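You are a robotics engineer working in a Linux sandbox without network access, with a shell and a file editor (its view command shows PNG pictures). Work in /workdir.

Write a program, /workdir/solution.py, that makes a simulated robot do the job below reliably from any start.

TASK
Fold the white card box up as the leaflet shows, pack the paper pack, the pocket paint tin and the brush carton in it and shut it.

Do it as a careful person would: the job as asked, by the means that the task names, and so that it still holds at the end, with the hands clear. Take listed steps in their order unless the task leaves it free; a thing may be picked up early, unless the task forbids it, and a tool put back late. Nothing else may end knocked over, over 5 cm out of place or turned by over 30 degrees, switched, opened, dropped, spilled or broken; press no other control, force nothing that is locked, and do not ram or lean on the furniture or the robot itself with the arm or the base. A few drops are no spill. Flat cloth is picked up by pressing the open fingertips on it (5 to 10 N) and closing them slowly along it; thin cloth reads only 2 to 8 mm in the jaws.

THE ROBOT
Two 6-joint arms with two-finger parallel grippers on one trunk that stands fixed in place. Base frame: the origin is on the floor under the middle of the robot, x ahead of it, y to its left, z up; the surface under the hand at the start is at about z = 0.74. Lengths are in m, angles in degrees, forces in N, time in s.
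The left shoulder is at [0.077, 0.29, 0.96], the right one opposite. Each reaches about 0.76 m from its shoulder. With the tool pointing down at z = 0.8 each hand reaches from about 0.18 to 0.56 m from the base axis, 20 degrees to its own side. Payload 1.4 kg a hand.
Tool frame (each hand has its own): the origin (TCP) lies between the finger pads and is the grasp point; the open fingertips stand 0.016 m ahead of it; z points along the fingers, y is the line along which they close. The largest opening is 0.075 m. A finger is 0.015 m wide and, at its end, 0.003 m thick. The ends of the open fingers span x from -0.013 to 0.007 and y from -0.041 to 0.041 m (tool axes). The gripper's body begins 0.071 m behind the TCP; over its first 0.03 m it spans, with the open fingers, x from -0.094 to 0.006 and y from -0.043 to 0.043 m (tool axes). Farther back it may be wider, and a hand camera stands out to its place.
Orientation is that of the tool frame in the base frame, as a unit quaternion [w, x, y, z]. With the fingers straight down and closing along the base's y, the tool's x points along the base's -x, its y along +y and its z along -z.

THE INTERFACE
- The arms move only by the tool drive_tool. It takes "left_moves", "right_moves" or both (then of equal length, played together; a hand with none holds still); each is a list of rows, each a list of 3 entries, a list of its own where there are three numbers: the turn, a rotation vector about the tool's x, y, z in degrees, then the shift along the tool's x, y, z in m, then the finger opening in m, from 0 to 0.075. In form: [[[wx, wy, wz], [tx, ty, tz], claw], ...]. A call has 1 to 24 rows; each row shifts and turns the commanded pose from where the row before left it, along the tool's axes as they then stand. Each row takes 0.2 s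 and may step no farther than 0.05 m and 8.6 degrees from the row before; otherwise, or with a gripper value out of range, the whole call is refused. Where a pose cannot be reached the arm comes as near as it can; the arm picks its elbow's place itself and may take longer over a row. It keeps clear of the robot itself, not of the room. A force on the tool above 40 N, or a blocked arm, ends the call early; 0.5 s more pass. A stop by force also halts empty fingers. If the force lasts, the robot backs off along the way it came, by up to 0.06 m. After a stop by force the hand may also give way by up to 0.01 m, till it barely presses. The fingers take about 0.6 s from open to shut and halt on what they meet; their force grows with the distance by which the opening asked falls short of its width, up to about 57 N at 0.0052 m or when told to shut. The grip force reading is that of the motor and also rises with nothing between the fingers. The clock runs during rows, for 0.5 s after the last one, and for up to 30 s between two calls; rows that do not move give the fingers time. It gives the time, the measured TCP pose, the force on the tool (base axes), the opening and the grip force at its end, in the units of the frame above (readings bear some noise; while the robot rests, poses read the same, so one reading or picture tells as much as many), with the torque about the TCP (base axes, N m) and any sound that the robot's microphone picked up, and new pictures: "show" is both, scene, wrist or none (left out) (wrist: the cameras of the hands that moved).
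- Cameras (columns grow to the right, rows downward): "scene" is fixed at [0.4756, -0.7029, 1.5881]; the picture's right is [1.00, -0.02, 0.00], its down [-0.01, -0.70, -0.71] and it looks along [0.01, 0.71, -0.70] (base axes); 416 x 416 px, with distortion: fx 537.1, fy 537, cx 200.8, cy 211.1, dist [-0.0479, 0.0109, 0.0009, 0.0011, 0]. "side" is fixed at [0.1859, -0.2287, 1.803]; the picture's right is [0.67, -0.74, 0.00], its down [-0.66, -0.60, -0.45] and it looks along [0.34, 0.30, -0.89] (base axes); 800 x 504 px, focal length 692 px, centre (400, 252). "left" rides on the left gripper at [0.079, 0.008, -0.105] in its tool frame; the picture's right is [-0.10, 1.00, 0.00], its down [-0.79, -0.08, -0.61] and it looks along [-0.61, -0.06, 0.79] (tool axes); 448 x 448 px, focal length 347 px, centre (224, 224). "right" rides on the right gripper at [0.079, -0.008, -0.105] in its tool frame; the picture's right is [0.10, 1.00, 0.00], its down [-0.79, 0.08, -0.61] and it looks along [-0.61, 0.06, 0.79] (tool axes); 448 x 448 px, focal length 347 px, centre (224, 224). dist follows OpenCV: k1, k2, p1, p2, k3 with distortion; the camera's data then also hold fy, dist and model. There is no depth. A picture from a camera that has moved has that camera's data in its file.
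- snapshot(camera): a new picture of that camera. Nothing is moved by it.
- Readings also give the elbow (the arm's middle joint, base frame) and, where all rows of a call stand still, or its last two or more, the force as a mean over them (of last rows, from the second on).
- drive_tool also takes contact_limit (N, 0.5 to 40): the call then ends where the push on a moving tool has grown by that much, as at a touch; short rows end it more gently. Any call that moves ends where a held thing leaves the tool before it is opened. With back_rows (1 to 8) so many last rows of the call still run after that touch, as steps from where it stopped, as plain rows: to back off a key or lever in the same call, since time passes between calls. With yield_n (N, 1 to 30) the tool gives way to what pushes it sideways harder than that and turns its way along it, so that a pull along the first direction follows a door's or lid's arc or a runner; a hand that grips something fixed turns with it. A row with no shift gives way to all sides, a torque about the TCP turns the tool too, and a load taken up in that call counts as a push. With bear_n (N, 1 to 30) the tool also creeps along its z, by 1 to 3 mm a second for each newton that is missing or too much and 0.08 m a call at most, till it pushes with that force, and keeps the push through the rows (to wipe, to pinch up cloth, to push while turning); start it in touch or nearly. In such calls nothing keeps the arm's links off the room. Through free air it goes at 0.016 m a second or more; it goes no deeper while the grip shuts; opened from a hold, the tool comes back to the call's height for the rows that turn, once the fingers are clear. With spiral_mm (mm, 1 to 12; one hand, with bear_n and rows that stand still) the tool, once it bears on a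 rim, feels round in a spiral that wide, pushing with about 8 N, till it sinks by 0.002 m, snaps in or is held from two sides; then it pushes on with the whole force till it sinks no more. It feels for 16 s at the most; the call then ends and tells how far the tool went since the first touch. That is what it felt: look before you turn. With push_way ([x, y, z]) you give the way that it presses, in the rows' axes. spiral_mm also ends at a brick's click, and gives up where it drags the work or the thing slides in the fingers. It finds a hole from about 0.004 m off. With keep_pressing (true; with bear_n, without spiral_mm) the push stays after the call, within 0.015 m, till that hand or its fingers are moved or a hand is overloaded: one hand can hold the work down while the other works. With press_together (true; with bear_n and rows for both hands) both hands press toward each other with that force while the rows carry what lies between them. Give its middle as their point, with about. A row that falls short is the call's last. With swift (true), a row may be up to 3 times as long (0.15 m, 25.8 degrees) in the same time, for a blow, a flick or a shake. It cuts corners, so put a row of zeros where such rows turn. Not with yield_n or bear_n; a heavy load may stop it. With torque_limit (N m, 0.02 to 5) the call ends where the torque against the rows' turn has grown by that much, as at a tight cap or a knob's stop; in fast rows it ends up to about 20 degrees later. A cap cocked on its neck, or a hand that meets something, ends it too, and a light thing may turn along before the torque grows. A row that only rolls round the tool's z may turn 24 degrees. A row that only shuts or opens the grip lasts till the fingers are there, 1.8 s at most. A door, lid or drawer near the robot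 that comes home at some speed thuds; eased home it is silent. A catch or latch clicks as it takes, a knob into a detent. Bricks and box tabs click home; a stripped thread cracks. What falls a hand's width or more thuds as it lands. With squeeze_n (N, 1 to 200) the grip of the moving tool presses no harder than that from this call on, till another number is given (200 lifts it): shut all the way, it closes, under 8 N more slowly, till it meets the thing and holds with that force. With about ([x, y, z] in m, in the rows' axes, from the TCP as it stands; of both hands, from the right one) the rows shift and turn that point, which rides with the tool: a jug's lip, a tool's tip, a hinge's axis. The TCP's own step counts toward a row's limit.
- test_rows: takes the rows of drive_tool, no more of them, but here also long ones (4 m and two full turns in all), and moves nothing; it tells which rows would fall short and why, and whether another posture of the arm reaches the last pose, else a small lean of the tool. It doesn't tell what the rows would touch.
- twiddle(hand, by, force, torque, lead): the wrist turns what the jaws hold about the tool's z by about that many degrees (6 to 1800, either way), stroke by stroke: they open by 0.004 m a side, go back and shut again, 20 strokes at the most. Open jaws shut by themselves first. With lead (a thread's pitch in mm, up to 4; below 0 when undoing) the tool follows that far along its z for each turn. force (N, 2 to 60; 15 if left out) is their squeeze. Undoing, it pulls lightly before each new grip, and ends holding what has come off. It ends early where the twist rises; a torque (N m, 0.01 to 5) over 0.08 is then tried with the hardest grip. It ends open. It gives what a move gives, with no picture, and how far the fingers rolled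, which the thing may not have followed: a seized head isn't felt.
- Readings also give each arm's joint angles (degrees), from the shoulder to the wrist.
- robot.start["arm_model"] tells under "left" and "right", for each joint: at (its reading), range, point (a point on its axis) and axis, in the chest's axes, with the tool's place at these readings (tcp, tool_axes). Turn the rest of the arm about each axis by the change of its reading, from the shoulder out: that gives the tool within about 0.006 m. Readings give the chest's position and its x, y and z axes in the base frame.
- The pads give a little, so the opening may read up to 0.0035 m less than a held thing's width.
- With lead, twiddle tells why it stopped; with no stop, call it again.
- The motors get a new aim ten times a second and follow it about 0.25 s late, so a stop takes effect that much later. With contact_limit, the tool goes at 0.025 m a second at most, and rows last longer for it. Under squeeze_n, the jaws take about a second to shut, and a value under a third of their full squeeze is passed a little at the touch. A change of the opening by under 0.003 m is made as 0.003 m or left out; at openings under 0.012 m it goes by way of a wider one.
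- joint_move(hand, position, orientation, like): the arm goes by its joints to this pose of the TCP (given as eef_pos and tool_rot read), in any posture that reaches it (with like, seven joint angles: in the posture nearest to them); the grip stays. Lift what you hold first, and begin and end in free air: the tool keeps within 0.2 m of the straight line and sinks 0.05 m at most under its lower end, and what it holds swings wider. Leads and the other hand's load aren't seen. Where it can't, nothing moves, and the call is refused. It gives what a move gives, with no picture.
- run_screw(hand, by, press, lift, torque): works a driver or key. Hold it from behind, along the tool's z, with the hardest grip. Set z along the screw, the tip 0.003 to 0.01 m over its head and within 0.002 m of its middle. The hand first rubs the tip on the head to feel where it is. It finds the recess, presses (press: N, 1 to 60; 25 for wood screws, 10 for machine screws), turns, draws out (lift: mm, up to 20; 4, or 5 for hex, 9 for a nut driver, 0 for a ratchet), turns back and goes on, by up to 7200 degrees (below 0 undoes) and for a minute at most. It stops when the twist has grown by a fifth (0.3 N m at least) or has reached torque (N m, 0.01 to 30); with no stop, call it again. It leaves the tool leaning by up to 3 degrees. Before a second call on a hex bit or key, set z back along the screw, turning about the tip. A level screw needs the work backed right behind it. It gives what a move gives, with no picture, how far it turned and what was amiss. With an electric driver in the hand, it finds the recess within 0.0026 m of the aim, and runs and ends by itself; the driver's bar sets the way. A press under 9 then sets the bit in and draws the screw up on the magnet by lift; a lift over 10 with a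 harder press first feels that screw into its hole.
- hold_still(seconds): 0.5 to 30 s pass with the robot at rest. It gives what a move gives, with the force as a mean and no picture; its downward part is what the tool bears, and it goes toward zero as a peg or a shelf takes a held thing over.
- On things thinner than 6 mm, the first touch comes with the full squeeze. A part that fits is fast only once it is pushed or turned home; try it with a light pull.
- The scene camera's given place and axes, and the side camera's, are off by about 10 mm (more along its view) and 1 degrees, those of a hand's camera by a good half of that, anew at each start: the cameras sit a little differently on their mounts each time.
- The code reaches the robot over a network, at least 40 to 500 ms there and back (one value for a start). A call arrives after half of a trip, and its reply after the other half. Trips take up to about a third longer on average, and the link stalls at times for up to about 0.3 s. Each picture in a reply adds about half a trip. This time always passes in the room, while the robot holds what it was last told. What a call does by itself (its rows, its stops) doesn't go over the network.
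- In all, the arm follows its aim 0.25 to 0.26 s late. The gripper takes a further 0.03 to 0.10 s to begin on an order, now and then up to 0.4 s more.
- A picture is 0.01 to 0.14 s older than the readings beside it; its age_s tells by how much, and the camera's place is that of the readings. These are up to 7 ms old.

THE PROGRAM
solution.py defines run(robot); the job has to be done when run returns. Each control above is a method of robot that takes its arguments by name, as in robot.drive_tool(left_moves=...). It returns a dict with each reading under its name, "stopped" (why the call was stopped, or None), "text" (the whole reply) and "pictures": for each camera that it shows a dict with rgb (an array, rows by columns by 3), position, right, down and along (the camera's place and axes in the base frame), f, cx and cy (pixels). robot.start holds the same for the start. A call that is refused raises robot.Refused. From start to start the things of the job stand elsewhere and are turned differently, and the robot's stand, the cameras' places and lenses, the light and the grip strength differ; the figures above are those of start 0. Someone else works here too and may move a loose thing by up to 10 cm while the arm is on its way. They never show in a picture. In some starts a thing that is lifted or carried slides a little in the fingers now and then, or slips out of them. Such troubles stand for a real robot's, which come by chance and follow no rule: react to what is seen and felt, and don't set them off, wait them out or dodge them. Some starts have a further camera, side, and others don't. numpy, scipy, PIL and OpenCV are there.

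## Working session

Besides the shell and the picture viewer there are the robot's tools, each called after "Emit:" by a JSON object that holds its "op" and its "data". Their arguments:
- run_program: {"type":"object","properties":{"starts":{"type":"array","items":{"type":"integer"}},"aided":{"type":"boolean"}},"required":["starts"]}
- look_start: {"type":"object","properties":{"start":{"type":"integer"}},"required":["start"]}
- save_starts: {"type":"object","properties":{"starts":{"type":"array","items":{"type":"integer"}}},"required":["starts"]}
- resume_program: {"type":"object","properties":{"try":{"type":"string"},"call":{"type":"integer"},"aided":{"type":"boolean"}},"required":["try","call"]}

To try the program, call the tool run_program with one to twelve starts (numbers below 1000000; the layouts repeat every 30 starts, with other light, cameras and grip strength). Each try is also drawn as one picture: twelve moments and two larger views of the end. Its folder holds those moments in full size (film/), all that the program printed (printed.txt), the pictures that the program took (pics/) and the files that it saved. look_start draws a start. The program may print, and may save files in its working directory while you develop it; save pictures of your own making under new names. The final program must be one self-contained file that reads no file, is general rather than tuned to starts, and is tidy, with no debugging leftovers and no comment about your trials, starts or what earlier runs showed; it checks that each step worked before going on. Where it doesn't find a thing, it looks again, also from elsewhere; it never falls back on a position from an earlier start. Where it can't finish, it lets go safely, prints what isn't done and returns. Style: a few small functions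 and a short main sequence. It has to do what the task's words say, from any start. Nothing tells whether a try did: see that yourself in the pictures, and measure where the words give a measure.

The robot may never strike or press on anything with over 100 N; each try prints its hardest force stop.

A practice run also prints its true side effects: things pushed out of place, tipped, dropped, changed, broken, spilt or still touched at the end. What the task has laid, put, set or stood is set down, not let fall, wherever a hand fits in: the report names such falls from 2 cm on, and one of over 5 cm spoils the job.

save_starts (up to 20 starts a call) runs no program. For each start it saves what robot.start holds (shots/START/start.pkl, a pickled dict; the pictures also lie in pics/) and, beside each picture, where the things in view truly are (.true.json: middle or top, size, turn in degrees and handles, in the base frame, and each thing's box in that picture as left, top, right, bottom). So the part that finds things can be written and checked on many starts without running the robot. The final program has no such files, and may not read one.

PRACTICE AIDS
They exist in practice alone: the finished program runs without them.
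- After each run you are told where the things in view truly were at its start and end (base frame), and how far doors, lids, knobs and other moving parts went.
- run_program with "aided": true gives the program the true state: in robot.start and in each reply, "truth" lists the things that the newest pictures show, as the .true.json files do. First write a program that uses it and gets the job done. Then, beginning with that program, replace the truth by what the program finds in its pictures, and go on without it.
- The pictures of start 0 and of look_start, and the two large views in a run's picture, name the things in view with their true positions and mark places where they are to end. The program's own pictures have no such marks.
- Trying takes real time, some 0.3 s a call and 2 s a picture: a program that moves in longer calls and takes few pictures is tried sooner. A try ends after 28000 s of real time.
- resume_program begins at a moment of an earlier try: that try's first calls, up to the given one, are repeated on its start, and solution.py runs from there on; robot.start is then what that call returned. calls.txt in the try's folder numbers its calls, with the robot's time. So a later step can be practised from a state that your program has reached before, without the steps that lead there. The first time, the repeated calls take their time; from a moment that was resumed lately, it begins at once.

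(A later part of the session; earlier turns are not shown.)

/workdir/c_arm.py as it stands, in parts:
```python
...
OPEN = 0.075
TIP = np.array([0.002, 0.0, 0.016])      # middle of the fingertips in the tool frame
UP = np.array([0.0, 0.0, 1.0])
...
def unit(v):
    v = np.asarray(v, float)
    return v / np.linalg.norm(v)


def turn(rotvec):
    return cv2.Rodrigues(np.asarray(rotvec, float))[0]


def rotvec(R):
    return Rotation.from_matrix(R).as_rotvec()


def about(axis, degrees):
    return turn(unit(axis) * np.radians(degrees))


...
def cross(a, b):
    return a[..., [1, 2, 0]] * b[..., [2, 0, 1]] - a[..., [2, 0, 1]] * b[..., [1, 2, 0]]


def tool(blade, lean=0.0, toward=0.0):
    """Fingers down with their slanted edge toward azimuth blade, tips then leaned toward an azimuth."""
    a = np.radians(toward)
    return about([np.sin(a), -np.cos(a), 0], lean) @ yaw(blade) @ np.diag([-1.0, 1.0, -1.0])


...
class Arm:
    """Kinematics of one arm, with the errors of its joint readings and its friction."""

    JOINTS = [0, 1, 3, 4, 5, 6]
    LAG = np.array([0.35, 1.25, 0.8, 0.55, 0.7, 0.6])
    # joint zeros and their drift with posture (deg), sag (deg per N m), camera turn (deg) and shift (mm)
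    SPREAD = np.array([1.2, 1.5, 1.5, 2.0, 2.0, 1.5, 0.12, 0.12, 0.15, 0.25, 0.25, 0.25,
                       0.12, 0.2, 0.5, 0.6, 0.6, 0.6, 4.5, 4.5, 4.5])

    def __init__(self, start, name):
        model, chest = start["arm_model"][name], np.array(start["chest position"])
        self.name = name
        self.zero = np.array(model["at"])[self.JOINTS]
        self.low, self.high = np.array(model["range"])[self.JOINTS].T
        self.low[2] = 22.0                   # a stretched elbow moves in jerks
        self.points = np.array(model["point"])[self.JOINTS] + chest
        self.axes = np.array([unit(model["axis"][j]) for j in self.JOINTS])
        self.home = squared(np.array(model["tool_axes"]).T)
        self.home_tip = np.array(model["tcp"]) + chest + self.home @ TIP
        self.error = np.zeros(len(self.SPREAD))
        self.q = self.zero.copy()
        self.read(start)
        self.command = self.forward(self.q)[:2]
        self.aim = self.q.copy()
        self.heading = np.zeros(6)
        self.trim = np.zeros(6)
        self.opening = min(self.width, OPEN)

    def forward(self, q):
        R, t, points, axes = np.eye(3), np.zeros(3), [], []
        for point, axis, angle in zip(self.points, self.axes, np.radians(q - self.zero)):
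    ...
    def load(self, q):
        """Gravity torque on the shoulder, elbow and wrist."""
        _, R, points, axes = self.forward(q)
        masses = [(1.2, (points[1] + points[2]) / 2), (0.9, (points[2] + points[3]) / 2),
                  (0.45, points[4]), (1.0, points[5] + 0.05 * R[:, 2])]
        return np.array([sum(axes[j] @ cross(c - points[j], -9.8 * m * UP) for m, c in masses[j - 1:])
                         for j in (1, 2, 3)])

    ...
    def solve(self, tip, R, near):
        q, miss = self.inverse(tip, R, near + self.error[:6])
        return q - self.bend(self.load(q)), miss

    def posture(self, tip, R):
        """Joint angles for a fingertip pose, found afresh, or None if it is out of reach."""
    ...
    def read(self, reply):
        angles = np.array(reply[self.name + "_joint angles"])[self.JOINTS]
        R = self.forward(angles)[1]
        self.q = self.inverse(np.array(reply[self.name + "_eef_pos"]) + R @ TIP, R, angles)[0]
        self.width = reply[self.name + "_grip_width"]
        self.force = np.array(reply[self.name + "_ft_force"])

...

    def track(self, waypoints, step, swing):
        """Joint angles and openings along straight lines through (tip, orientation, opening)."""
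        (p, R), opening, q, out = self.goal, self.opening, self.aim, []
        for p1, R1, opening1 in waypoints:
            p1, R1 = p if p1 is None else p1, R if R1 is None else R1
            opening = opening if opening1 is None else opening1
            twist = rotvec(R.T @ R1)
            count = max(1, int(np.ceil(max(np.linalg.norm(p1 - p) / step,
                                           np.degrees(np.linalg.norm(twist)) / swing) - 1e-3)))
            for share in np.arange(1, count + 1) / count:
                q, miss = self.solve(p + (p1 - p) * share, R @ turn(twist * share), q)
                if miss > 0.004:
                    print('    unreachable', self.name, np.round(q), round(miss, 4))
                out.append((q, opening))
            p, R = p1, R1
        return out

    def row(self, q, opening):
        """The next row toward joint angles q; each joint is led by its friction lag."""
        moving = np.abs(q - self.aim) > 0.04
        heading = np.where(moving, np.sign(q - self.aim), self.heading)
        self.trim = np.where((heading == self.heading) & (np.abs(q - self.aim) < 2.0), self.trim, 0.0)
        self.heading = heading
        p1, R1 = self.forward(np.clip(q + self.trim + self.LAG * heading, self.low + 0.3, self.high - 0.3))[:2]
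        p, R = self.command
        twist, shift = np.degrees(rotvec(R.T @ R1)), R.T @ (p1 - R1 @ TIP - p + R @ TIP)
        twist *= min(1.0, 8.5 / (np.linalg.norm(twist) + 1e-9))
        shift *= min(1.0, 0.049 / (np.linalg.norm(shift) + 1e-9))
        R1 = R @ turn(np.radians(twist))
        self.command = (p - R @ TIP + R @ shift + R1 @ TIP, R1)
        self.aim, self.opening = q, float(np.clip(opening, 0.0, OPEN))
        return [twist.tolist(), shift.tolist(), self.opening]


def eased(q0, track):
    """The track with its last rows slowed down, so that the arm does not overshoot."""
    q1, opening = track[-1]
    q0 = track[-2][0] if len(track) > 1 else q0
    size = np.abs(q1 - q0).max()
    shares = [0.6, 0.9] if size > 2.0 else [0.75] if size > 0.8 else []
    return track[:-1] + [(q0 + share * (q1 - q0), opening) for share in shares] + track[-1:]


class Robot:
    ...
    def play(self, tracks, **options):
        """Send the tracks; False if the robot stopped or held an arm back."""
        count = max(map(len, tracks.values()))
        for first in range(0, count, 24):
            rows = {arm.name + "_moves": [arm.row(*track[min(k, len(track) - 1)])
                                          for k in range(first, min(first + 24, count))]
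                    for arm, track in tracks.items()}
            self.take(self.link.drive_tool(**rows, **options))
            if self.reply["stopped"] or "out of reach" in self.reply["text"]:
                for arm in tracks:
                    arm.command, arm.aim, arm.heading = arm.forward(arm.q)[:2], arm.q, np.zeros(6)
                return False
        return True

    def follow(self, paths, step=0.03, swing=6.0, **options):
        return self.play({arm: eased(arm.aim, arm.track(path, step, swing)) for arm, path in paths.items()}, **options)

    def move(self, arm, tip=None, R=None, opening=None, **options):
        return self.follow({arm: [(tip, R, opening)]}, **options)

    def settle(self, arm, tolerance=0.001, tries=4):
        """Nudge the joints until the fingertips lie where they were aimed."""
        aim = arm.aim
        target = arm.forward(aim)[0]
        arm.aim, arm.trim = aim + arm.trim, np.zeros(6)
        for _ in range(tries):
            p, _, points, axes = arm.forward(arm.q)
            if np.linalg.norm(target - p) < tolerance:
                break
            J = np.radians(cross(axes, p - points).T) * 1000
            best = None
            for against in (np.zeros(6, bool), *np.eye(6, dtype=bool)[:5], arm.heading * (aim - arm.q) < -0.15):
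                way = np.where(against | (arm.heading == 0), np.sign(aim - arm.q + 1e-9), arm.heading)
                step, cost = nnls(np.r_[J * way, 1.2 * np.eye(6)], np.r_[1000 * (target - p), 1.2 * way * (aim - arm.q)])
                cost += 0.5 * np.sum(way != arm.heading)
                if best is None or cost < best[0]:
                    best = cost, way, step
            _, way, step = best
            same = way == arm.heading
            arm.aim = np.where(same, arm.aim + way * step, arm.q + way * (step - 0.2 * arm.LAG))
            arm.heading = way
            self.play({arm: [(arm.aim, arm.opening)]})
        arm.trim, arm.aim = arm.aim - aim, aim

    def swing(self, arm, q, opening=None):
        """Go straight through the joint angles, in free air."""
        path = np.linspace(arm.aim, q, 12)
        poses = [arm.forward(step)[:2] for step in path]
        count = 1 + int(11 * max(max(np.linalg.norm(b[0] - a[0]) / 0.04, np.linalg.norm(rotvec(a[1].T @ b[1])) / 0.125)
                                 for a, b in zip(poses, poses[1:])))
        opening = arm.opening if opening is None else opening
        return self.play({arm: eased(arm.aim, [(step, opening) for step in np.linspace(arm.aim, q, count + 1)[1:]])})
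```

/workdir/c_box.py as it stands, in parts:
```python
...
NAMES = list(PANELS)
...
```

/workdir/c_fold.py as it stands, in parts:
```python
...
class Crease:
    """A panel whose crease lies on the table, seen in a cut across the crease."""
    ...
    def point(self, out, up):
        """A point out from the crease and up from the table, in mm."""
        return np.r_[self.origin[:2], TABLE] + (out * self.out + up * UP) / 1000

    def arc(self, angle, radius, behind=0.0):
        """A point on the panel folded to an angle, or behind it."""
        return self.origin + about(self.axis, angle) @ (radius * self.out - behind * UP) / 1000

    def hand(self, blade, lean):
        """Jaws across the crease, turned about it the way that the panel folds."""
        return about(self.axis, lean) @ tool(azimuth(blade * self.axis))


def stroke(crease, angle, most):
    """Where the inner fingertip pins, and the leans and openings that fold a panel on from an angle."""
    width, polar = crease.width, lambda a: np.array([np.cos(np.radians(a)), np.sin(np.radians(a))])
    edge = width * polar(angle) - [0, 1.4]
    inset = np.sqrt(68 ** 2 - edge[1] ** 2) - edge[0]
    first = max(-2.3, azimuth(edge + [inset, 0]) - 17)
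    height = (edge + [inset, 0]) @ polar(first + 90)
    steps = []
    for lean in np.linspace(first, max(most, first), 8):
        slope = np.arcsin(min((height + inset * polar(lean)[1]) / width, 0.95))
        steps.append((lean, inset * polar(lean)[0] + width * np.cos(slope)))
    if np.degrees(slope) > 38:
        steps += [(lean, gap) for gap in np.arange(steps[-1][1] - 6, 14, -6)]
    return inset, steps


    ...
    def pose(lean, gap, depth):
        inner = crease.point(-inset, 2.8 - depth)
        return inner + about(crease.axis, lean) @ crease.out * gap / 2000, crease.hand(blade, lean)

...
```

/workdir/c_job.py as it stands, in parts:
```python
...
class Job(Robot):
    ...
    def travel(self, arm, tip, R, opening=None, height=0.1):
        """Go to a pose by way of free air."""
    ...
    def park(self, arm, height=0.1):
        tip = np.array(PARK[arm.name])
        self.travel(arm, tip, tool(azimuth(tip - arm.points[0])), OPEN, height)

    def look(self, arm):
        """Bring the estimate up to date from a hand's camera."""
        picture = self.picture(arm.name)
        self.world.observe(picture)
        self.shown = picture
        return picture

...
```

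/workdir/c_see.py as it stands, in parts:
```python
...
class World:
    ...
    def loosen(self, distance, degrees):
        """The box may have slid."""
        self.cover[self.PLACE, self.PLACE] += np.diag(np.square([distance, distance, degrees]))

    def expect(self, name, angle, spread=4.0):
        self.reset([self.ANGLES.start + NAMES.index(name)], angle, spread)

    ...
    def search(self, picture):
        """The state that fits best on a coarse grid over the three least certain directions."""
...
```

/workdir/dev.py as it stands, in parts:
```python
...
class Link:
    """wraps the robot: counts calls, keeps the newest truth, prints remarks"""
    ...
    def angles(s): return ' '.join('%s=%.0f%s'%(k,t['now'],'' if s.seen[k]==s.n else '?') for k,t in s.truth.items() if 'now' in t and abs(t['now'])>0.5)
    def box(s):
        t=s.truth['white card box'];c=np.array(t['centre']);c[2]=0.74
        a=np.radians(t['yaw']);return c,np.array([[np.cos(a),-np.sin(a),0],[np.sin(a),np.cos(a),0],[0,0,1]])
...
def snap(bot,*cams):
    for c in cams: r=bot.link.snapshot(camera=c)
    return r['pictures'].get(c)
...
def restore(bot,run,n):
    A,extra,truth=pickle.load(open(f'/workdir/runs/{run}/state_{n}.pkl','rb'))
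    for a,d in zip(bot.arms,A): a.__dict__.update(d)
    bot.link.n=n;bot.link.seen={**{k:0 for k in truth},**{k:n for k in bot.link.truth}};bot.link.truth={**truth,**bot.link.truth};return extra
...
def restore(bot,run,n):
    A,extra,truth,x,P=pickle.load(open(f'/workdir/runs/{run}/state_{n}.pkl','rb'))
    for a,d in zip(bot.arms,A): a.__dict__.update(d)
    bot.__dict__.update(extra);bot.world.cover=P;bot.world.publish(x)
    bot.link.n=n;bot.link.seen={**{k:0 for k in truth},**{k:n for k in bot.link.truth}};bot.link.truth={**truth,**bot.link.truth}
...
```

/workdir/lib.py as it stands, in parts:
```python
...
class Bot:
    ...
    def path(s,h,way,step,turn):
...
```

```bash
cd /workdir && cat c_see.py && ls runs && ls start0/pics
```

```text
from c_box import *

# ---------------------------------------------------------------- pictures

APEX = np.array([[0.004, -0.0392, 0.0], [0.004, 0.0392, 0.0]])    # corners of the open fingers, from TIP


class Picture:
    """One picture with its camera; the camera's pose follows the calibration."""

    def __init__(self, name, data, robot):
        self.name, self.rgb = name, np.asarray(data["rgb"])
        self.focal = np.array([data["f"], data.get("fy", data["f"])])
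        self.middle = np.array([data["cx"], data["cy"]]) - 0.5
        self.dist = np.zeros(5) if data.get("dist") is None else np.array(data["dist"], float)
        self.given = squared([data["right"], data["down"], data["along"]]), np.array(data["position"], float)
        self.axes, self.position = self.given
        self.arm = getattr(robot, name, None)
        self.limbs = np.concatenate([arm.limbs() for arm in robot.arms if arm is not self.arm])
        logs = np.log(cv2.GaussianBlur(self.rgb.astype(np.float32), (0, 0), 0.6) + 12)
        self.white = logs.mean(2) - 1.5 * np.maximum(0, cv2.blur(logs[..., 1] - logs[..., 0], (2, 2)))
        self.hidden = np.zeros(self.white.shape, bool)
        if self.arm:
            self.q, self.load = self.arm.q, self.arm.load(self.arm.q)
            tip, R = self.arm.forward(self.q)[:2]
            self.given = self.given[0] @ R, R.T @ (self.given[1] - tip)
            self.hidden = self.gripper()

    def gripper(self):
        """Pixels that the hand's own dark gripper covers."""
        value = cv2.blur(self.rgb.max(2), (3, 3))
        dark = (value < np.median(value[400:]) + 32).astype(np.uint8)
        dark[:135], dark[385:] = 0, 1
        _, labels = cv2.connectedComponents(cv2.morphologyEx(dark, cv2.MORPH_OPEN, np.ones((3, 3))))
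        return cv2.dilate((labels == labels[-1, 0]).astype(np.uint8), np.ones((13, 13))) > 0

    def mount(self, error):
        """The camera's axes and place with their errors (a turn in degrees and a shift in mm, in its own axes)."""
        axes, position = self.given
        return turn(np.radians(error[:3])).T @ axes, position + axes.T @ error[3:] / 1000

    def calibrate(self, error):
        """Set the camera's pose; gives its turn and shift per unit of each error."""
        axes, position = self.mount(error[-6:])
        spins, shifts = np.zeros((0, 3)), np.zeros((0, 3))
        if self.arm:
            tip, R, points, joints = self.arm.forward(self.q + self.arm.bend(self.load, error))
            axes, position = axes @ R.T, tip + R @ position
            rates = np.radians(np.r_[np.eye(6), np.eye(6), np.eye(6)[1:4] * self.load[:, None]])
            spins, shifts = rates @ joints, rates @ cross(joints, position - points)
        self.axes, self.position = axes, position
        return np.r_[spins, np.radians(axes), np.zeros((3, 3))], np.r_[shifts, np.zeros((3, 3)), axes / 1000]

    def project(self, points):
        local = (points - self.position) @ self.axes.T
        flat = np.clip(local[..., :2] / np.maximum(local[..., 2:], 0.01), -2, 2)
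        (k1, k2, p1, p2, k3), x, y = self.dist, flat[..., 0], flat[..., 1]
        r2 = x * x + y * y
        flat = flat * (1 + r2 * (k1 + r2 * (k2 + r2 * k3)))[..., None] + np.stack(
            [2 * p1 * x * y + p2 * (r2 + 2 * x * x), p1 * (r2 + 2 * y * y) + 2 * p2 * x * y], axis=-1)
        return flat * self.focal + self.middle

    def slopes(self, points):
        """Pixels per metre that the points move."""
        return np.stack([self.project(points + 1e-4 * e) - self.project(points - 1e-4 * e)
                         for e in np.eye(3)], axis=-1) / 2e-4

    def sees(self, points):
        """Which points lie in the picture and behind no arm."""
        pixels = np.rint(self.project(points)).astype(int)
        rays = points - self.position
        depth = np.linalg.norm(rays, axis=1)
        seen = np.all((pixels > 3) & (pixels < np.array(self.white.shape[::-1]) - 4), axis=1)
        seen &= rays @ self.axes[2] > 0.6 * depth
        seen[seen] = ~self.hidden[pixels[seen, 1], pixels[seen, 0]]
        balls = self.limbs[:, :3] - self.position
        along = (rays / depth[:, None]) @ balls.T
        blocked = (np.sum(balls ** 2, axis=1) - along ** 2 < self.limbs[:, 3] ** 2) & (along > 0)
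        return seen & ~np.any(blocked & (along < depth[:, None] + 0.02), axis=1)

    def gradient(self, blur):
        """Directions of the picture's edges, of unit length where they are distinct."""
        smooth = cv2.GaussianBlur(self.white, (0, 0), blur)
        slope = np.dstack([cv2.Sobel(smooth, -1, 1, 0), cv2.Sobel(smooth, -1, 0, 1)]) / 8
        size = np.linalg.norm(slope, axis=2, keepdims=True)
        return slope / np.maximum(size, 0.1 / blur) * ~self.hidden[..., None]

    def normals(self, points, along):
        """Pixels of edge points, and the edges' outward normals there."""
        pixels = self.project(points)
        tangent = self.project(points + 1e-4 * along) - pixels
        return pixels, tangent[:, ::-1] * [-1, 1] / np.linalg.norm(tangent, axis=1, keepdims=True)

    def nearest_edges(self, pixels, normals, free, reach):
        """How far along its normal each point has an edge, and whether it has one."""
        steps = np.arange(-reach - 1.5, reach + 1.6, 0.5)
        values = 0
        for side in (-1.2, 0, 1.2):
            spots = (pixels + side * normals[:, ::-1] * [1, -1])[:, None] + steps[:, None] * normals[:, None]
            values = values + map_coordinates(self.white, [spots[..., 1], spots[..., 0]], order=1, mode="nearest") / 3
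        values = np.exp(values)
        drop = (values[:, :-4] - values[:, 4:]) / values.max(1, keepdims=True)
        drop, steps = np.where(free[:, None], drop, np.abs(drop)), steps[2:-2]
        peaks = (drop[:, 1:-1] >= drop[:, :-2]) & (drop[:, 1:-1] > drop[:, 2:])
        best = np.argmax(peaks * np.minimum(drop[:, 1:-1], 0.3 + 0.1 * drop[:, 1:-1])
                         * np.exp(-0.5 * (steps[1:-1] / reach) ** 2), axis=1)
        rows = np.arange(len(best))
        a, b, c = drop[rows, best], drop[rows, best + 1], drop[rows, best + 2]
        offsets = steps[best + 1] + 0.25 * (a - c) / np.minimum(a - 2 * b + c, -1e-9)
        return offsets, peaks[rows, best] & (b > 0.05)


def lookup(image, pixels):
    size = np.array(image.shape[1::-1])
    cells = np.clip(np.rint(pixels).astype(int), 0, size - 1)
    return image[cells[..., 1], cells[..., 0]] * np.all((pixels >= 0) & (pixels < size), axis=-1)[..., None]


def fingertips(pictures):
    """Pixels of the two open fingertips, from pictures with changing backgrounds."""
    value = np.max([cv2.blur(picture.rgb.max(2), (2, 2), anchor=(0, 0)) for picture in pictures], axis=0).astype(float)
    tips = []
    for first in (80, 260):
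        window = value[135:265, first:first + 115]
        dark = np.percentile(window[-20:], 5)
        level = dark + 0.45 * (np.percentile(window[:70], 30) - dark)
        _, labels = cv2.connectedComponents((window < level).astype(np.uint8))
        rows, columns = np.nonzero(labels == np.bincount(labels[-1], labels[-1] > 0).argmax())
        tips.append([first + 0.5 + columns[rows < rows.min() + 4].mean(), 135 + np.sort(rows)[2]])
    return np.array(tips)


# ---------------------------------------------------------------- estimation

class World:
    """Kalman filter over the errors of arms and cameras, the place of the box and its crease angles."""

    PARTS = {"left": slice(0, 21), "right": slice(21, 42), "scene": slice(42, 48), "side": slice(48, 54)}
    PLACE, ANGLES = slice(54, 57), slice(57, 57 + len(NAMES))

    def __init__(self, robot):
        self.robot = robot
        fixed = [0.8, 0.8, 0.8, 8, 8, 15]
        spread = np.r_[Arm.SPREAD, Arm.SPREAD, fixed, fixed, 30, 30, 5, np.full(len(NAMES), 0.01)]
        self.state, self.cover = np.zeros(len(spread)), np.diag(spread ** 2)
        self.publish(self.state)

    def publish(self, state):
        self.state = state
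        self.box = Box(state[self.PLACE], state[self.ANGLES])
        for arm in self.robot.arms:
            arm.error = state[self.PARTS[arm.name]]

    def reset(self, indices, values, spread):
        """Forget what is known about some numbers of the state."""
        indices, state = np.arange(len(self.state))[indices], self.state.copy()
        self.cover[indices, :] = self.cover[:, indices] = 0
        self.cover[indices, indices], state[indices] = np.square(spread), values
        self.publish(state)

    def loosen(self, distance, degrees):
        """The box may have slid."""
        self.cover[self.PLACE, self.PLACE] += np.diag(np.square([distance, distance, degrees]))

    def expect(self, name, angle, spread=4.0):
        self.reset([self.ANGLES.start + NAMES.index(name)], angle, spread)

    def linearise(self, picture, state):
        """Visible edge points of the box in a picture, and how their pixels change with the state."""
        box, part = Box(state[self.PLACE], state[self.ANGLES]), self.PARTS[picture.name]
        spins, shifts = picture.calibrate(state[part])
        points, along, owners, free = box.edges(picture)
        motion = np.zeros((len(points), len(state), 3))
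        motion[:, part] = -shifts - cross(spins[None], (points - picture.position)[:, None])
        motion[:, self.ANGLES] = np.radians(cross(box.hinges[None], points[:, None] - box.pivots))
        motion[:, self.ANGLES] *= BLANK.carries.T[owners][..., None]
        motion[:, self.PLACE] = np.eye(3) / 1000
        motion[:, self.PLACE.stop - 1] = motion[:, self.ANGLES.start]
        depth = np.linalg.norm(points - picture.position, axis=1)
        noise = np.hypot(1.8, 0.0012 * picture.focal[0] / depth) * np.where(free, 1.0, 1.5)
        return (*picture.normals(points, along), free, noise, picture.slopes(points) @ motion.transpose(0, 2, 1))

    def search(self, picture):
        """The state that fits best on a coarse grid over the three least certain directions."""
        pixels, normals, free, _, J = (part[::2] for part in self.linearise(picture, self.state))
        root = np.linalg.cholesky(self.cover)
        _, sizes, ways = np.linalg.svd(J.reshape(-1, len(root)) @ root / np.sqrt(len(pixels)), full_matrices=False)
        if sizes[0] < 2:
            return self.state
        pitch = max(2.0, np.prod(sizes[:3]) ** (1 / 3) / 3.5)
        grid = np.stack(np.meshgrid(*[np.arange(-int(3 * size / pitch), int(3 * size / pitch) + 1) * pitch / size
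                                      for size in sizes[:3]]), axis=-1).reshape(-1, 3)
        grid = grid[np.sum(grid ** 2, axis=1) < 10]
        moves = root @ ways[:3].T
        match = -np.sum(lookup(picture.gradient(0.7 * pitch), pixels + np.einsum("nik,gk->gni", J @ moves, grid))
                        * normals, axis=-1)
        score = np.where(free, match * np.abs(match), 0.4 * match ** 2).sum(1) - 0.5 * np.sum(grid ** 2, axis=1)
        return self.state + moves @ grid[np.argmax(score)]

    def observe(self, picture):
        """Fit the box's edges to a picture; gives the share of its outline that was found."""
        if picture.arm:
            first = self.PARTS[picture.name].start
            self.reset(slice(first + 6, first + 12), 0.0, Arm.SPREAD[6:12])
        if len(self.linearise(picture, self.state)[0]) < 25:
            return 0.0
        state, known = self.search(picture), np.linalg.inv(self.cover)
        for reach in (12, 8, 6, 4, 3, 2.5):
            reach *= 1.0 if picture.arm else 0.6
            pixels, normals, free, noise, J = self.linearise(picture, state)
            offsets, found = picture.nearest_edges(pixels, normals, free, reach)
            J, step = np.einsum("ni,nik->nk", normals, J), np.zeros(len(state))
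            for _ in range(4):
                misses = np.where(found, offsets, 99) - J @ step
                weights = found / (noise * (1 + (misses / (0.3 * reach + 0.3)) ** 2)) ** 2
                total = known + J.T @ (J * weights[:, None])
                step = np.linalg.solve(total, J.T @ (weights * offsets * found) + known @ (self.state - state))
            state = state + step
        share = np.sum(free & (np.abs(misses) < 1.5)) / max(np.sum(free), 15)
        surprise = (state - self.state) @ known @ (state - self.state)
        self.last = share, surprise, len(free)
        if share > 0.5 and surprise < 80:
            self.cover = np.linalg.inv(total)
            self.cover = (self.cover + self.cover.T) / 2
            self.publish(state)
            return share
        return 0.0

    def observe_fingertips(self, pictures):
        """Tie a hand's camera to its fingertips."""
        picture, seen = pictures[0], fingertips(pictures)
        last = self.PARTS[picture.name].stop

        def pixels(error):
            picture.axes, picture.position = picture.mount(error)
            return picture.project(APEX).ravel()

        error = self.state[last - 6:last]
        H = np.zeros((4, len(self.state)))
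        H[:, last - 6:last] = np.array([(pixels(error + 0.01 * e) - pixels(error)) / 0.01 for e in np.eye(6)]).T
        gain = self.cover @ H.T @ np.linalg.inv(H @ self.cover @ H.T + 0.5 * np.eye(4))
        self.cover = self.cover - gain @ H @ self.cover
        self.publish(self.state + gain @ (seen.ravel() - pixels(error)))

    def find_blank(self, pictures):
        """Look for the flat blank all over the table."""
        cell, half = 0.004, 82
        grid = np.stack(np.meshgrid(np.arange(-0.1, 1.0, cell), np.arange(-0.55, 0.8, cell), [TABLE + CARD],
                                    indexing="ij"), axis=-1)[:, :, 0]
        slopes = []
        for picture in pictures:
            picture.calibrate(self.state[self.PARTS[picture.name]])
            view = cv2.remap(picture.white, picture.project(grid).astype(np.float32), None, cv2.INTER_LINEAR)
            view = cv2.GaussianBlur(view, (0, 0), 1.3)
            slope = np.dstack([cv2.Sobel(view, -1, 0, 1), cv2.Sobel(view, -1, 1, 0)]) / 8
            slope /= np.maximum(np.linalg.norm(slope, axis=2, keepdims=True), 0.06)
            slopes.append(slope * picture.sees(grid.reshape(-1, 3)).reshape(grid.shape[:2])[..., None])
        outer = BLANK.panel_at(BLANK.points + 0.006 * BLANK.normals) < 0
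        best = (-np.inf,)
        for angle in range(-180, 180, 3):
            cells = np.rint(BLANK.points[outer] @ yaw(angle)[:2].T / cell).astype(int) + half
            pattern = np.zeros((2 * half + 1, 2 * half + 1, 2), np.float32)
            np.add.at(pattern, tuple(cells.T), -BLANK.normals[outer] @ yaw(angle)[:2].T)
            scores = [cv2.matchTemplate(slope, pattern, cv2.TM_CCORR) for slope in slopes]
            score = sum(0.2 * s + 0.8 * cv2.dilate(s, np.ones((7, 7))) for s in scores)
            i, j = np.unravel_index(score.argmax(), score.shape)
            best = max(best, (score[i, j], *1000 * grid[i + half, j + half, :2], angle))
        self.reset(self.PLACE, best[1:], [20, 20, 3])
        return sum(self.observe(picture) for picture in pictures) > 0
003_start0
004_start0
005_start6
006_start6
007_start6
008_start18
008_start6
009_start18
010_start18
011_start18
012_start18
013_start18
014_start18
015_start18
016_start1
016_start18
016_start25
016_start6
017_start18
018_start18
019_start18
020_start18
021_start18
000_left.json
000_left.png
000_right.json
000_right.png
000_scene.json
000_scene.png
000_side.json
000_side.png
```

View /workdir/start0/pics/000_side.png

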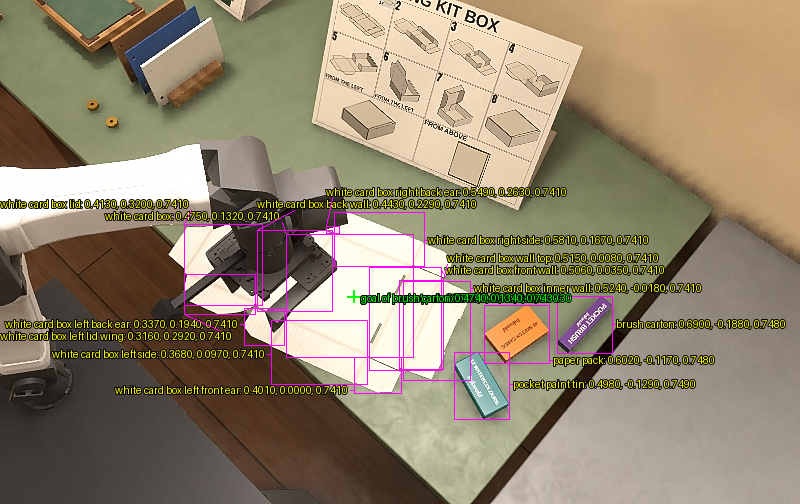

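View /workdir/start0/pics/000_scene.png

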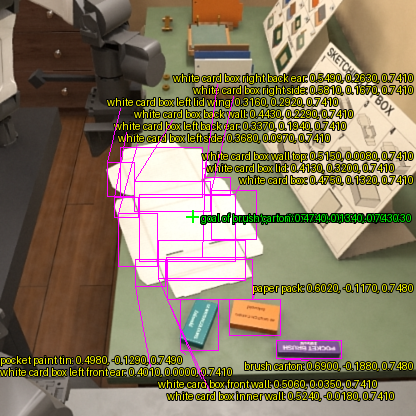

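```bash
cd /workdir && python - <<'E'
import re
s=open('c_arm.py').read()
s=s.replace('''    LAG = np.array([0.35, 1.25, 0.8, 0.55, 0.7, 0.6])
''','''    LAG = np.array([0.35, 1.25, 0.8, 0.55, 0.7, 0.6])         # deg by which a moving joint trails
    STIFFNESS = np.array([80, 80, 80, 10, 10, 10.0])          # N m per rad
''')
s=s.replace('''        self.opening = min(self.width, OPEN)

''','''        self.opening = min(self.width, OPEN)
        self.push = np.zeros(3)

''',1)
old=s[s.index('    def track(self'):s.index('    def row(self')]
new='''    def track(self, waypoints, step, swing):
        """Joint angles, openings and pushes along straight lines through (tip, orientation, opening, push)."""
        (p, R), opening, push, q, out = self.goal, self.opening, self.push, self.aim, []
        for waypoint in waypoints:
            p1, R1, opening, push1 = (old if new is None else new for old, new in
                                      zip((p, R, opening, push), (*waypoint, None, None, None)))
            twist = rotvec(R.T @ R1)
            count = max(1, int(np.ceil(max(np.linalg.norm(p1 - p) / step, np.degrees(np.linalg.norm(twist)) / swing,
                                           np.linalg.norm(push1 - push) / 6) - 1e-3)))
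            for share in np.arange(1, count + 1) / count:
                q, miss = self.solve(p + (p1 - p) * share, R @ turn(twist * share), q)
                if miss > 0.004:
                    print('    unreachable', self.name, np.round(q), round(miss, 4))
                out.append((q, opening, push + (push1 - push) * share))
            p, R, push = p1, R1, np.array(push1, float)
        return out

    def give(self, q):
        """Degrees that each joint gives per newton that the fingertips push with."""
        tip, _, points, axes = self.forward(q)
        return np.degrees(cross(axes, tip - points) / self.STIFFNESS[:, None])

'''
s=s.replace(old,new)
s=s.replace('''    def row(self, q, opening):
        """The next row toward joint angles q; each joint is led by its friction lag."""''','''    def row(self, q, opening, push):
        """The next row toward joint angles q; each joint is led by its friction lag and by what it gives."""''')
s=s.replace('''        p1, R1 = self.forward(np.clip(q + self.trim + self.LAG * heading, self.low + 0.3, self.high - 0.3))[:2]
''','''        self.sent = np.clip(q + self.trim + self.LAG * heading + self.give(q) @ push, self.low + 0.3, self.high - 0.3)
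        p1, R1 = self.forward(self.sent)[:2]
''')
s=s.replace("self.aim, self.opening = q, float(np.clip(opening, 0.0, OPEN))","self.aim, self.opening, self.push = q, float(np.clip(opening, 0.0, OPEN)), push")
s=s.replace('''    q1, opening = track[-1]
''','''    q1 = track[-1][0]
''').replace("[(q0 + share * (q1 - q0), opening) for share in shares]","[(q0 + share * (q1 - q0), *track[-1][1:]) for share in shares]")
s=s.replace('''                    arm.command, arm.aim, arm.heading = arm.forward(arm.q)[:2], arm.q, np.zeros(6)
''','''                    arm.command, arm.aim = arm.forward(arm.q)[:2], arm.q
                    arm.heading, arm.push = np.zeros(6), np.zeros(3)
''')
s=s.replace('''    def move(self, arm, tip=None, R=None, opening=None, **options):
        return self.follow({arm: [(tip, R, opening)]}, **options)''','''    def move(self, arm, tip=None, R=None, opening=None, push=None, **options):
        return self.follow({arm: [(tip, R, opening, push)]}, **options)''')
s=s.replace("self.play({arm: [(arm.aim, arm.opening)]})","self.play({arm: [(arm.aim, arm.opening, arm.push)]})")
s=s.replace('''        return self.play({arm: eased(arm.aim, [(step, opening) for step in np.linspace(arm.aim, q, count + 1)[1:]])})''','''        steps = np.linspace(arm.aim, q, count + 1)[1:]
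        return self.play({arm: eased(arm.aim, [(step, opening, np.zeros(3)) for step in steps])})''')
open('c_arm.py','w').write(s)
s=open('c_fold.py').read()
s=s[:s.index('def stroke')]
open('c_fold.py','w').write(s)
s=open('dev.py').read()
s+='''
def felt(a):
    """force that the tip exerts, from the joint errors"""
    G=a.give(a.q);e=getattr(a,'sent',a.q)-a.q;W=1/a.LAG
    return np.linalg.lstsq(G*W[:,None],e*W,rcond=None)[0]
def status(bot,t='',arms=None):
    L=bot.link;c,B=bot.box.centre,bot.box.axes;x=L.truth.get('white card box')
    i=lambda v:','.join('%.0f'%k for k in v)
    f=lambda a:'%s(%s)F(%s)g%.0f'%(a.name[0],i(1000*B.T@(a.pose[0]-c)),i(B.T@felt(a)),1000*a.width)
    e='' if not x else '| %.0f %.0f %.0f t%s'%(1000*(x['centre'][0]-c[0]),1000*(x['centre'][1]-c[1]),(x['yaw']-bot.box.yaw+180)%360-180,x['tilt'])
    print(L.n,t,*[f(a) for a in arms or []],L.angles(),e)
def sync(bot,spread=3):
    """feed the true crease angles"""
    M={'L':'left side','R':'right side','LB':'left back ear','RB':'right back ear','LF':'left front ear','RF':'right front ear','LW':'left wing','RW':'right wing'}
    for k,t in bot.link.truth.items():
        n=M.get(k,k)
        if 'now' in t and n in NAMES: bot.world.expect(n,t['now'],spread if abs(t['now'])>3 else 0.5)
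from c_box import NAMES
'''
open('dev.py','w').write(s)
E
cat > solution.py <<'E'
import sys; sys.path.insert(0,'/workdir')
from c_fold import *
from dev import *
def stiff(bot,a):
    r=bot.reply;tip,R,pts,ax=a.forward(a.q);tcp=tip-R@TIP
    tau=cross(ax,tcp-pts)@np.array(r[a.name+'_ft_force'])+ax@np.array(r[a.name+'_wrist_torque'])
    print('   tau',np.round(tau,2),'err',np.round(a.sent-a.q,1),'kp',np.round(-tau/np.radians(a.sent-a.q)))
def run(robot):
    bot=Job(Link(robot));L,R=bot.arms;w=bot.world
    restore(bot,'016_start18',18)
    B=bot.box.axes;P=bot.box.at
    bot.travel(L,P(65,0,70),B@tool(0),OPEN,0.07);bot.look(L)
    B=bot.box.axes;P=bot.box.at
    bot.move(L,P(65,0,3),step=0.02)
    bot.move(L,push=-22*UP);status(bot,'pin',[L]);stiff(bot,L)
    g=0.03
    for trial in range(2):
        c=Crease(bot.box,'left side',0,49.7)
        H=c.hand(1,-12)
        if R.posture(c.point(50,0),H) is None: H=c.hand(-1,-12)
        off=about(c.axis,-12)@c.out*g/2
        bot.travel(R,c.point(58,25)-off,H,g,0.06)
        bot.move(R,c.point(58,0)-off,push=-4*UP,step=0.01);status(bot,'down',[R])
        a0=bot.link.truth['L']['now']
        bot.move(R,c.point(49.7,0)-off,push=-3*UP-7*c.out,step=0.004);status(bot,'in',[R]);stiff(bot,R)
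        def step(a):
            e=about(c.axis,a)@c.out;n=about(c.axis,a+90)@c.out
            return (c.arc(a,49.7,1.4)-off,None,None,-6*c.out+3*n)
        bot.follow({R:[step(a) for a in(15,30,45)]});status(bot,'up',[R,L]);stiff(bot,R)
        bot.follow({R:[(c.point(60,30)-off,None,None,np.zeros(3)),(c.point(65,60)-off,)]});status(bot,'off',[R])
        sync(bot);w.loosen(3,1);bot.look(R)
    snap(bot,'scene')
E
```

```text
(no output)
```

Emit:
{"op": "resume_program", "data": {"try": "016_start18", "call": 18, "aided": true}}

```text
start 18: the program crashed; ended at 51 s after 5 calls; force stops 0; side effects: kit box is still touched; picture: runs/022_start18/film.png
truly, at the start (base frame, m): white card box middle [0.425, 0.082, 0.741], turned 0.0 degrees; paper pack middle [0.293, -0.107, 0.748], turned 147.0 degrees; white card box inside top [0.425, 0.083, 0.743], turned 0.0 degrees; pocket paint tin middle [0.311, -0.221, 0.749], turned -162.0 degrees; brush carton middle [0.585, -0.137, 0.748], turned -134.0 degrees; white card box left side middle [0.313, 0.081, 0.741], turned to 0.0 degrees (shut 90.0, open 0.0); white card box left back ear middle [0.313, 0.182, 0.741], turned to 0.0 degrees (shut 90.0, open 0.0); white card box left front ear middle [0.313, -0.021, 0.741], turned to -0.0 degrees (shut 90.0, open 0.0); white card box back wall middle [0.424, 0.183, 0.741], turned to -0.0 degrees (shut 90.0, open 0.0); white card box front wall middle [0.425, -0.02, 0.741], turned to -0.0 degrees (shut 90.0, open 0.0); white card box wall top middle [0.425, -0.049, 0.741], turned to -0.0 degrees (shut 90.0, open 0.0); white card box left lid wing middle [0.323, 0.283, 0.741], turned to 0.0 degrees (shut 90.0, open 0.0); white card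 box inner wall middle [0.425, -0.077, 0.741], turned to -0.0 degrees (shut 90.0, open 0.0); white card box lid middle [0.424, 0.28, 0.741], turned to 0.0 degrees (shut 90.0, open 0.0); white card box right side middle [0.536, 0.082, 0.741], turned to 0.0 degrees (shut 90.0, open 0.0); white card box right back ear middle [0.536, 0.183, 0.741], turned to 0.0 degrees (shut 90.0, open 0.0)
truly, at the end (base frame, m): white card box middle [0.425, 0.082, 0.741], turned 0.0 degrees; paper pack middle [0.293, -0.107, 0.748], turned 147.0 degrees; white card box inside top [0.425, 0.083, 0.743], turned 0.0 degrees; pocket paint tin middle [0.311, -0.221, 0.749], turned -162.0 degrees; brush carton middle [0.585, -0.137, 0.748], turned -134.0 degrees; white card box right side middle [0.536, 0.082, 0.741], turned to 0.0 degrees (shut 90.0, open 0.0); white card box right front ear middle [0.536, -0.021, 0.742], turned to 0.0 degrees (shut 90.0, open 0.0); white card box right back ear middle [0.536, 0.183, 0.741], turned to 0.0 degrees (shut 90.0, open 0.0); white card box front wall middle [0.425, -0.02, 0.742], turned to 0.0 degrees (shut 90.0, open 0.0); white card box wall top middle [0.425, -0.049, 0.742], turned to -0.0 degrees (shut 90.0, open 0.0); white card box back wall middle [0.424, 0.183, 0.741], turned to 0.0 degrees (shut 90.0, open 0.0); white card box inner wall middle [0.425, -0.077, 0.742], turned to -0.0 degrees (shut 90.0, open 0.0); white card box left front ear middle [0.313, -0.021, 0.742], turned to -0.0 degrees (shut 90.0, open 0.0); white card box left side middle [0.313, 0.081, 0.742], turned to -0.0 degrees (shut 90.0, open 0.0); white card box right lid wing middle [0.525, 0.283, 0.742], turned to 0.0 degrees (shut 90.0, open 0.0); white card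 box left back ear middle [0.313, 0.182, 0.741], turned to 0.0 degrees (shut 90.0, open 0.0)
truly, parts that move: white card box left side turns from 90 (shut) to 0 (open) degrees: 0 at the start, 0 to 0 on the way, -0 at the end; white card box left back ear turns from 90 (shut) to 0 (open) degrees: 0 at the start, 0 to 0 on the way, 0 at the end; white card box left front ear turns from 90 (shut) to 0 (open) degrees: -0 at the start, -0 to -0 on the way, -0 at the end; white card box back wall turns from 90 (shut) to 0 (open) degrees: -0 at the start, -0 to -0 on the way, 0 at the end; white card box front wall turns from 90 (shut) to 0 (open) degrees: -0 at the start, -0 to -0 on the way, 0 at the end; white card box wall top turns from 90 (shut) to 0 (open) degrees: -0 at the start, -0 to -0 on the way, -0 at the end; white card box left lid wing turns from 90 (shut) to 0 (open) degrees: 0 at the start, 0 to 0 on the way, 0 at the end; white card box inner wall turns from 90 (shut) to 0 (open) degrees: -0 at the start, -0 to -0 on the way, -0 at the end
22 pin l(63,-1,-3)F(-0,1,-23)g75  | 8 1 -0 t0
   tau [  0.16 -10.16  -4.54   0.93  -0.48  -0.11] err [-0.4  8.4  3.4 -3.3  2.9  0. ] kp [ 21.  70.  77.  16.  10. 526.]
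  ! 23 right hand out of reach, approached as far as the arm can: row 19 (row 19: the arm would meet the other arm; short by 0.009 m and 1.0 degrees)
Traceback (most recent call last):
  File "solution.py", line 22, in run
    bot.travel(R,c.point(58,25)-off,H,g,0.06)
    ~~~~~~~~~~^^^^^^^^^^^^^^^^^^^^^^^^^^^^^^^
  File "/workdir/c_job.py", line 44, in travel
    raise Failed(f"the {arm.name} hand cannot get there")
c_arm.Failed: the right hand cannot get there
```

```bash
cd /workdir && cat > solution.py <<'E'
import sys; sys.path.insert(0,'/workdir')
from c_fold import *
from dev import *
def rows(arm,poses):
    p,R=arm.command;p=p-R@TIP;out=[]
    for p1,R1 in poses:
        p1=p1-R1@TIP
        out.append([np.degrees(rotvec(R.T@R1)).tolist(),(R.T@(p1-p)).tolist(),0.04]);p,R=p1,R1
    return out
def run(robot):
    bot=Job(Link(robot));L,R=bot.arms;w=bot.world
    restore(bot,'016_start18',18)
    bot.park(L);bot.park(R)
    for a in bot.arms:a.error=np.zeros(21)
    rng=np.random.default_rng(1);log=[]
    while len(log)<400:
        pl=np.array([rng.uniform(.28,.5),rng.uniform(0,.25),rng.uniform(.75,.9)])
        RL=tool(rng.uniform(-130,90),rng.uniform(0,45),rng.uniform(-180,180));RR=tool(rng.uniform(-70,150),rng.uniform(0,50),rng.uniform(-60,180))
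        d=yaw(rng.uniform(-180,0))@[1,0,0];dz=rng.uniform(-.05,.05)*UP
        path=[(pl+dz+d*s,RR) for s in np.linspace(.26,.04,23)]
        if L.posture(pl,RL) is None or any(R.posture(*path[k]) is None for k in(0,11,22)):continue
        try:r=robot.test_rows(left_moves=rows(L,[(pl,RL)]*24),right_moves=rows(R,[(np.array([.3,-.3,.9]),RR)]+path))
        except robot.Refused as e:print(e);continue
        log.append((pl,RL,path,r['text']))
        if len(log)<4:print(r['text'][:400])
    pickle.dump((log,robot.start['arm_model'],robot.start['chest position']),open('guard.pkl','wb'))
E
```

```text
(no output)
```

Emit:
{"op": "resume_program", "data": {"try": "016_start18", "call": 18}}

```text
start 18: the program ran to its end; ended at 104 s after 402 calls; force stops 0; side effects: none; picture: runs/023_start18/film.png
truly, at the start (base frame, m): white card box middle [0.425, 0.082, 0.741], turned 0.0 degrees; paper pack middle [0.293, -0.107, 0.748], turned 147.0 degrees; white card box inside top [0.425, 0.083, 0.743], turned 0.0 degrees; pocket paint tin middle [0.311, -0.221, 0.749], turned -162.0 degrees; brush carton middle [0.585, -0.137, 0.748], turned -134.0 degrees; white card box left side middle [0.313, 0.081, 0.741], turned to 0.0 degrees (shut 90.0, open 0.0); white card box left back ear middle [0.313, 0.182, 0.741], turned to 0.0 degrees (shut 90.0, open 0.0); white card box left front ear middle [0.313, -0.021, 0.741], turned to -0.0 degrees (shut 90.0, open 0.0); white card box back wall middle [0.424, 0.183, 0.741], turned to -0.0 degrees (shut 90.0, open 0.0); white card box front wall middle [0.425, -0.02, 0.741], turned to -0.0 degrees (shut 90.0, open 0.0); white card box wall top middle [0.425, -0.049, 0.741], turned to -0.0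 degrees (shut 90.0, open 0.0); white card box left lid wing middle [0.323, 0.283, 0.741], turned to 0.0 degrees (shut 90.0, open 0.0); white card box inner wall middle [0.425, -0.077, 0.741], turned to -0.0 degrees (shut 90.0, open 0.0); white card box lid middle [0.424, 0.28, 0.741], turned to 0.0 degrees (shut 90.0, open 0.0); white card box right side middle [0.536, 0.082, 0.741], turned to 0.0 degrees (shut 90.0, open 0.0); white card box right back ear middle [0.536, 0.183, 0.741], turned to 0.0 degrees (shut 90.0, open 0.0)
truly, at the end (base frame, m): white card box middle [0.425, 0.082, 0.741], turned 0.0 degrees; paper pack middle [0.293, -0.107, 0.748], turned 147.0 degrees; white card box inside top [0.425, 0.083, 0.743], turned 0.0 degrees; pocket paint tin middle [0.311, -0.221, 0.749], turned -162.0 degrees; brush carton middle [0.585, -0.137, 0.748], turned -134.0 degrees; white card box left lid wing middle [0.323, 0.283, 0.741], turned to 0.0 degrees (shut 90.0, open 0.0); white card box lid flap middle [0.424, 0.372, 0.741], turned to 0.0 degrees (shut 90.0, open 0.0); brass thumb nut middle [0.319, 0.7, 0.746], turned -90.0 degrees; white card box lid middle [0.424, 0.28, 0.741], turned to 0.0 degrees (shut 90.0, open 0.0); white page block middle [0.484, 0.666, 0.801], turned 0.0 degrees; white card box left back ear middle [0.313, 0.182, 0.741], turned to 0.0 degrees (shut 90.0, open 0.0); brass thumb nut middle [0.319, 0.76, 0.746], turned -90.0 degrees; blue divider middle [0.49, 0.711, 0.801], turned 0.0 degrees; white card box back wall middle [0.424, 0.183, 0.741], turned to -0.0 degrees (shut 90.0, open 0.0); slotted block middle [0.484, 0.71, 0.753], turned -90.0 degrees; brown page block middle [0.484, 0.754, 0.801], turned 0.0 degrees
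truly, parts that move: white card box left side turns from 90 (shut) to 0 (open) degrees: 0 at the start, 0 to 0 on the way, 0 at the end; white card box left back ear turns from 90 (shut) to 0 (open) degrees: 0 at the start, 0 to 0 on the way, 0 at the end; white card box left front ear turns from 90 (shut) to 0 (open) degrees: -0 at the start, -0 to -0 on the way, -0 at the end; white card box back wall turns from 90 (shut) to 0 (open) degrees: -0 at the start, -0 to -0 on the way, -0 at the end; white card box front wall turns from 90 (shut) to 0 (open) degrees: -0 at the start, -0 to -0 on the way, -0 at the end; white card box wall top turns from 90 (shut) to 0 (open) degrees: -0 at the start, -0 to -0 on the way, -0 at the end; white card box left lid wing turns from 90 (shut) to 0 (open) degrees: 0 at the start, 0 to 0 on the way, 0 at the end; white card box inner wall turns from 90 (shut) to 0 (open) degrees: -0 at the start, -0 to -0 on the way, -0 at the end
every row is in reach
right hand would fall short: row 1, 2, 21, 22, 23, 24 (row 1: joint 6 at its end (1 is at the shoulder); short by 0.02 m and 18.0 degrees; another posture of the arm reaches the last pose)
right hand would fall short: row 7, 8, 9, 10, 11, 12, 13, 14, 15, 16, 17, 18, 19, 20, 21, 22, 23, 24 (row 7: the arm would meet the other arm; short by 0.012 m and 0.0 degrees; another posture of the arm reaches the last pose)
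```

```bash
cd /workdir && cat > t_guard.py <<'E'
from c_arm import *
import pickle,glob
from scipy.optimize import least_squares
log,model,chest=pickle.load(open('runs/023_start18/guard.pkl','rb'))
st=pickle.load(open('shots/18/start.pkl','rb'))
L,R=Arm(st,'left'),Arm(st,'right')
D=[];free=[]
for pl,RL,path,text in log:
    m=re.search(r'\(row (\d+): the arm would meet the other arm; short by ([\d.]+) m',text)
    if 'left hand' in text: continue
    if m and int(m[1])>2:
        k=int(m[1])-2;s=min(float(m[2]),0.012)
        d=unit(path[0][0]-path[1][0]);p=path[k][0]+d*0.005
        D.append((L.posture(pl,RL),R.posture(p,path[k][1]),float(m[2])))
    elif 'every row' in text: free.append((L.posture(pl,RL),R.posture(*path[-1])))
D=[d for d in D if d[1] is not None]
print(len(D),len(free),np.percentile([d[2] for d in D],[5,25,50,75,95]))
F=[(L.forward(a),R.forward(b)) for a,b,_ in D]
pickle.dump(F,open('v/F.pkl','wb'))
print('tipdist',np.percentile([np.linalg.norm(a[0]-b[0]) for a,b in F],[0,5,25,50,75,95,100]).round(3))
t,Rr,P,A=F[0][0];print(((P-t)@Rr).round(3))
def seg(a,b,n=15):return np.linspace(a,b,n)
def dist(A,B):return np.linalg.norm(A[:,None]-B[None],axis=2).min()
for name,f in dict(tool=lambda a:seg(a[0]-a[1]@TIP,a[2][5]),tool4=lambda a:np.r_[seg(a[0]-a[1]@TIP,a[2][4]),seg(a[2][4],a[2][3]),seg(a[2][3],a[2][2])]).items():
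    print(name,np.percentile([dist(f(a),f(b)) for a,b in F],[0,5,25,50,75,95,100]).round(3))
E
python t_guard.py
```

```text
136 67 [0.004  0.005  0.0075 0.011  0.012 ]
tipdist [0.045 0.055 0.09  0.126 0.181 0.228 0.247]
[[ 0.217 -0.311  0.028]
 [ 0.204 -0.308 -0.016]
 [ 0.088 -0.213 -0.233]
 [-0.058 -0.008 -0.255]
 [-0.068  0.032 -0.182]
 [-0.046 -0.    -0.147]]
tool [0.039 0.057 0.088 0.113 0.135 0.153 0.197]
tool4 [0.036 0.055 0.077 0.092 0.103 0.117 0.184]
```

```bash
cd /workdir && cat >> t_guard.py <<'E'
FF=[(L.forward(a),R.forward(b)) for a,b in free if a is not None and b is not None]
def parts(a):
    t,Rr,P,A=a
    # points where axes come nearest the arm's plane
    w4=P[3]+A[3]*((t-0.18*Rr[:,2]-P[3])@A[3]);e=P[2]+A[2]*((w4-P[2])@A[2])
    return t,Rr,w4,e
def pack(F,i):return [np.array(x) for x in zip(*[parts(f[i]) for f in F])]
def balls(x,T,Rr,W,E):
    S=x[:20].reshape(5,4);c=T[:,None]+np.einsum('nij,kj->nki',Rr,S[:,:3]);r=list(S[:,3])
    mid=(c[:,0:1]+c[:,1:2])/2
    rod=W[:,None]+(E-W)[:,None]*np.linspace(0,1,8)[:,None]
    return np.concatenate([c,mid,rod],1),np.array(r+[(r[0]+r[1])/2]+[x[20]]+[x[21]]*7)
PL,PR,QL,QR=pack(F,0),pack(F,1),pack(FF,0),pack(FF,1)
def gap(x,PL,PR,who=False):
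    a,ra=balls(x,*PL);b,rb=balls(x,*PR)
    G=(np.linalg.norm(a[:,:,None]-b[:,None],axis=3)-ra[:,None]-rb).reshape(len(a),-1)
    return G.argmin(1) if who else G.min(1)
x0=np.array([0,0,-.016,.025, 0,0,-.11,.05, -.07,0,-.11,.04, .08,0,-.12,.03, 0,0,-.18,.045,.045,.04])
best=None;rng=np.random.default_rng(0)
for k in range(25):
    r=least_squares(lambda x:np.r_[gap(x,PL,PR),np.minimum(gap(x,QL,QR),0),0.15*(x-x0)],x0+rng.normal(0,.012,22)*(k>0),loss='soft_l1',f_scale=.005)
    if best is None or r.cost<best.cost:best=r
x=best.x;print(x[:20].reshape(5,4).round(3),x[20:].round(3));g=gap(x,PL,PR);print(np.percentile(g,[0,5,25,50,75,95,100]).round(3))
w=gap(x,PL,PR,True);print(np.bincount(np.r_[w//14,w%14]))
E
python t_guard.py | tail -8
```

```text
tool4 [0.036 0.055 0.077 0.092 0.103 0.117 0.184]
[[ 0.028 -0.073 -0.044  0.014]
 [-0.101  0.042 -0.017  0.019]
 [-0.05   0.    -0.193  0.066]
 [ 0.096  0.028 -0.102  0.011]
 [-0.    -0.002 -0.2    0.028]] [0.022 0.036]
[-0.039 -0.013 -0.005  0.001  0.007  0.019  0.05 ]
[  9  33 162  21  14  26   0   7]
```

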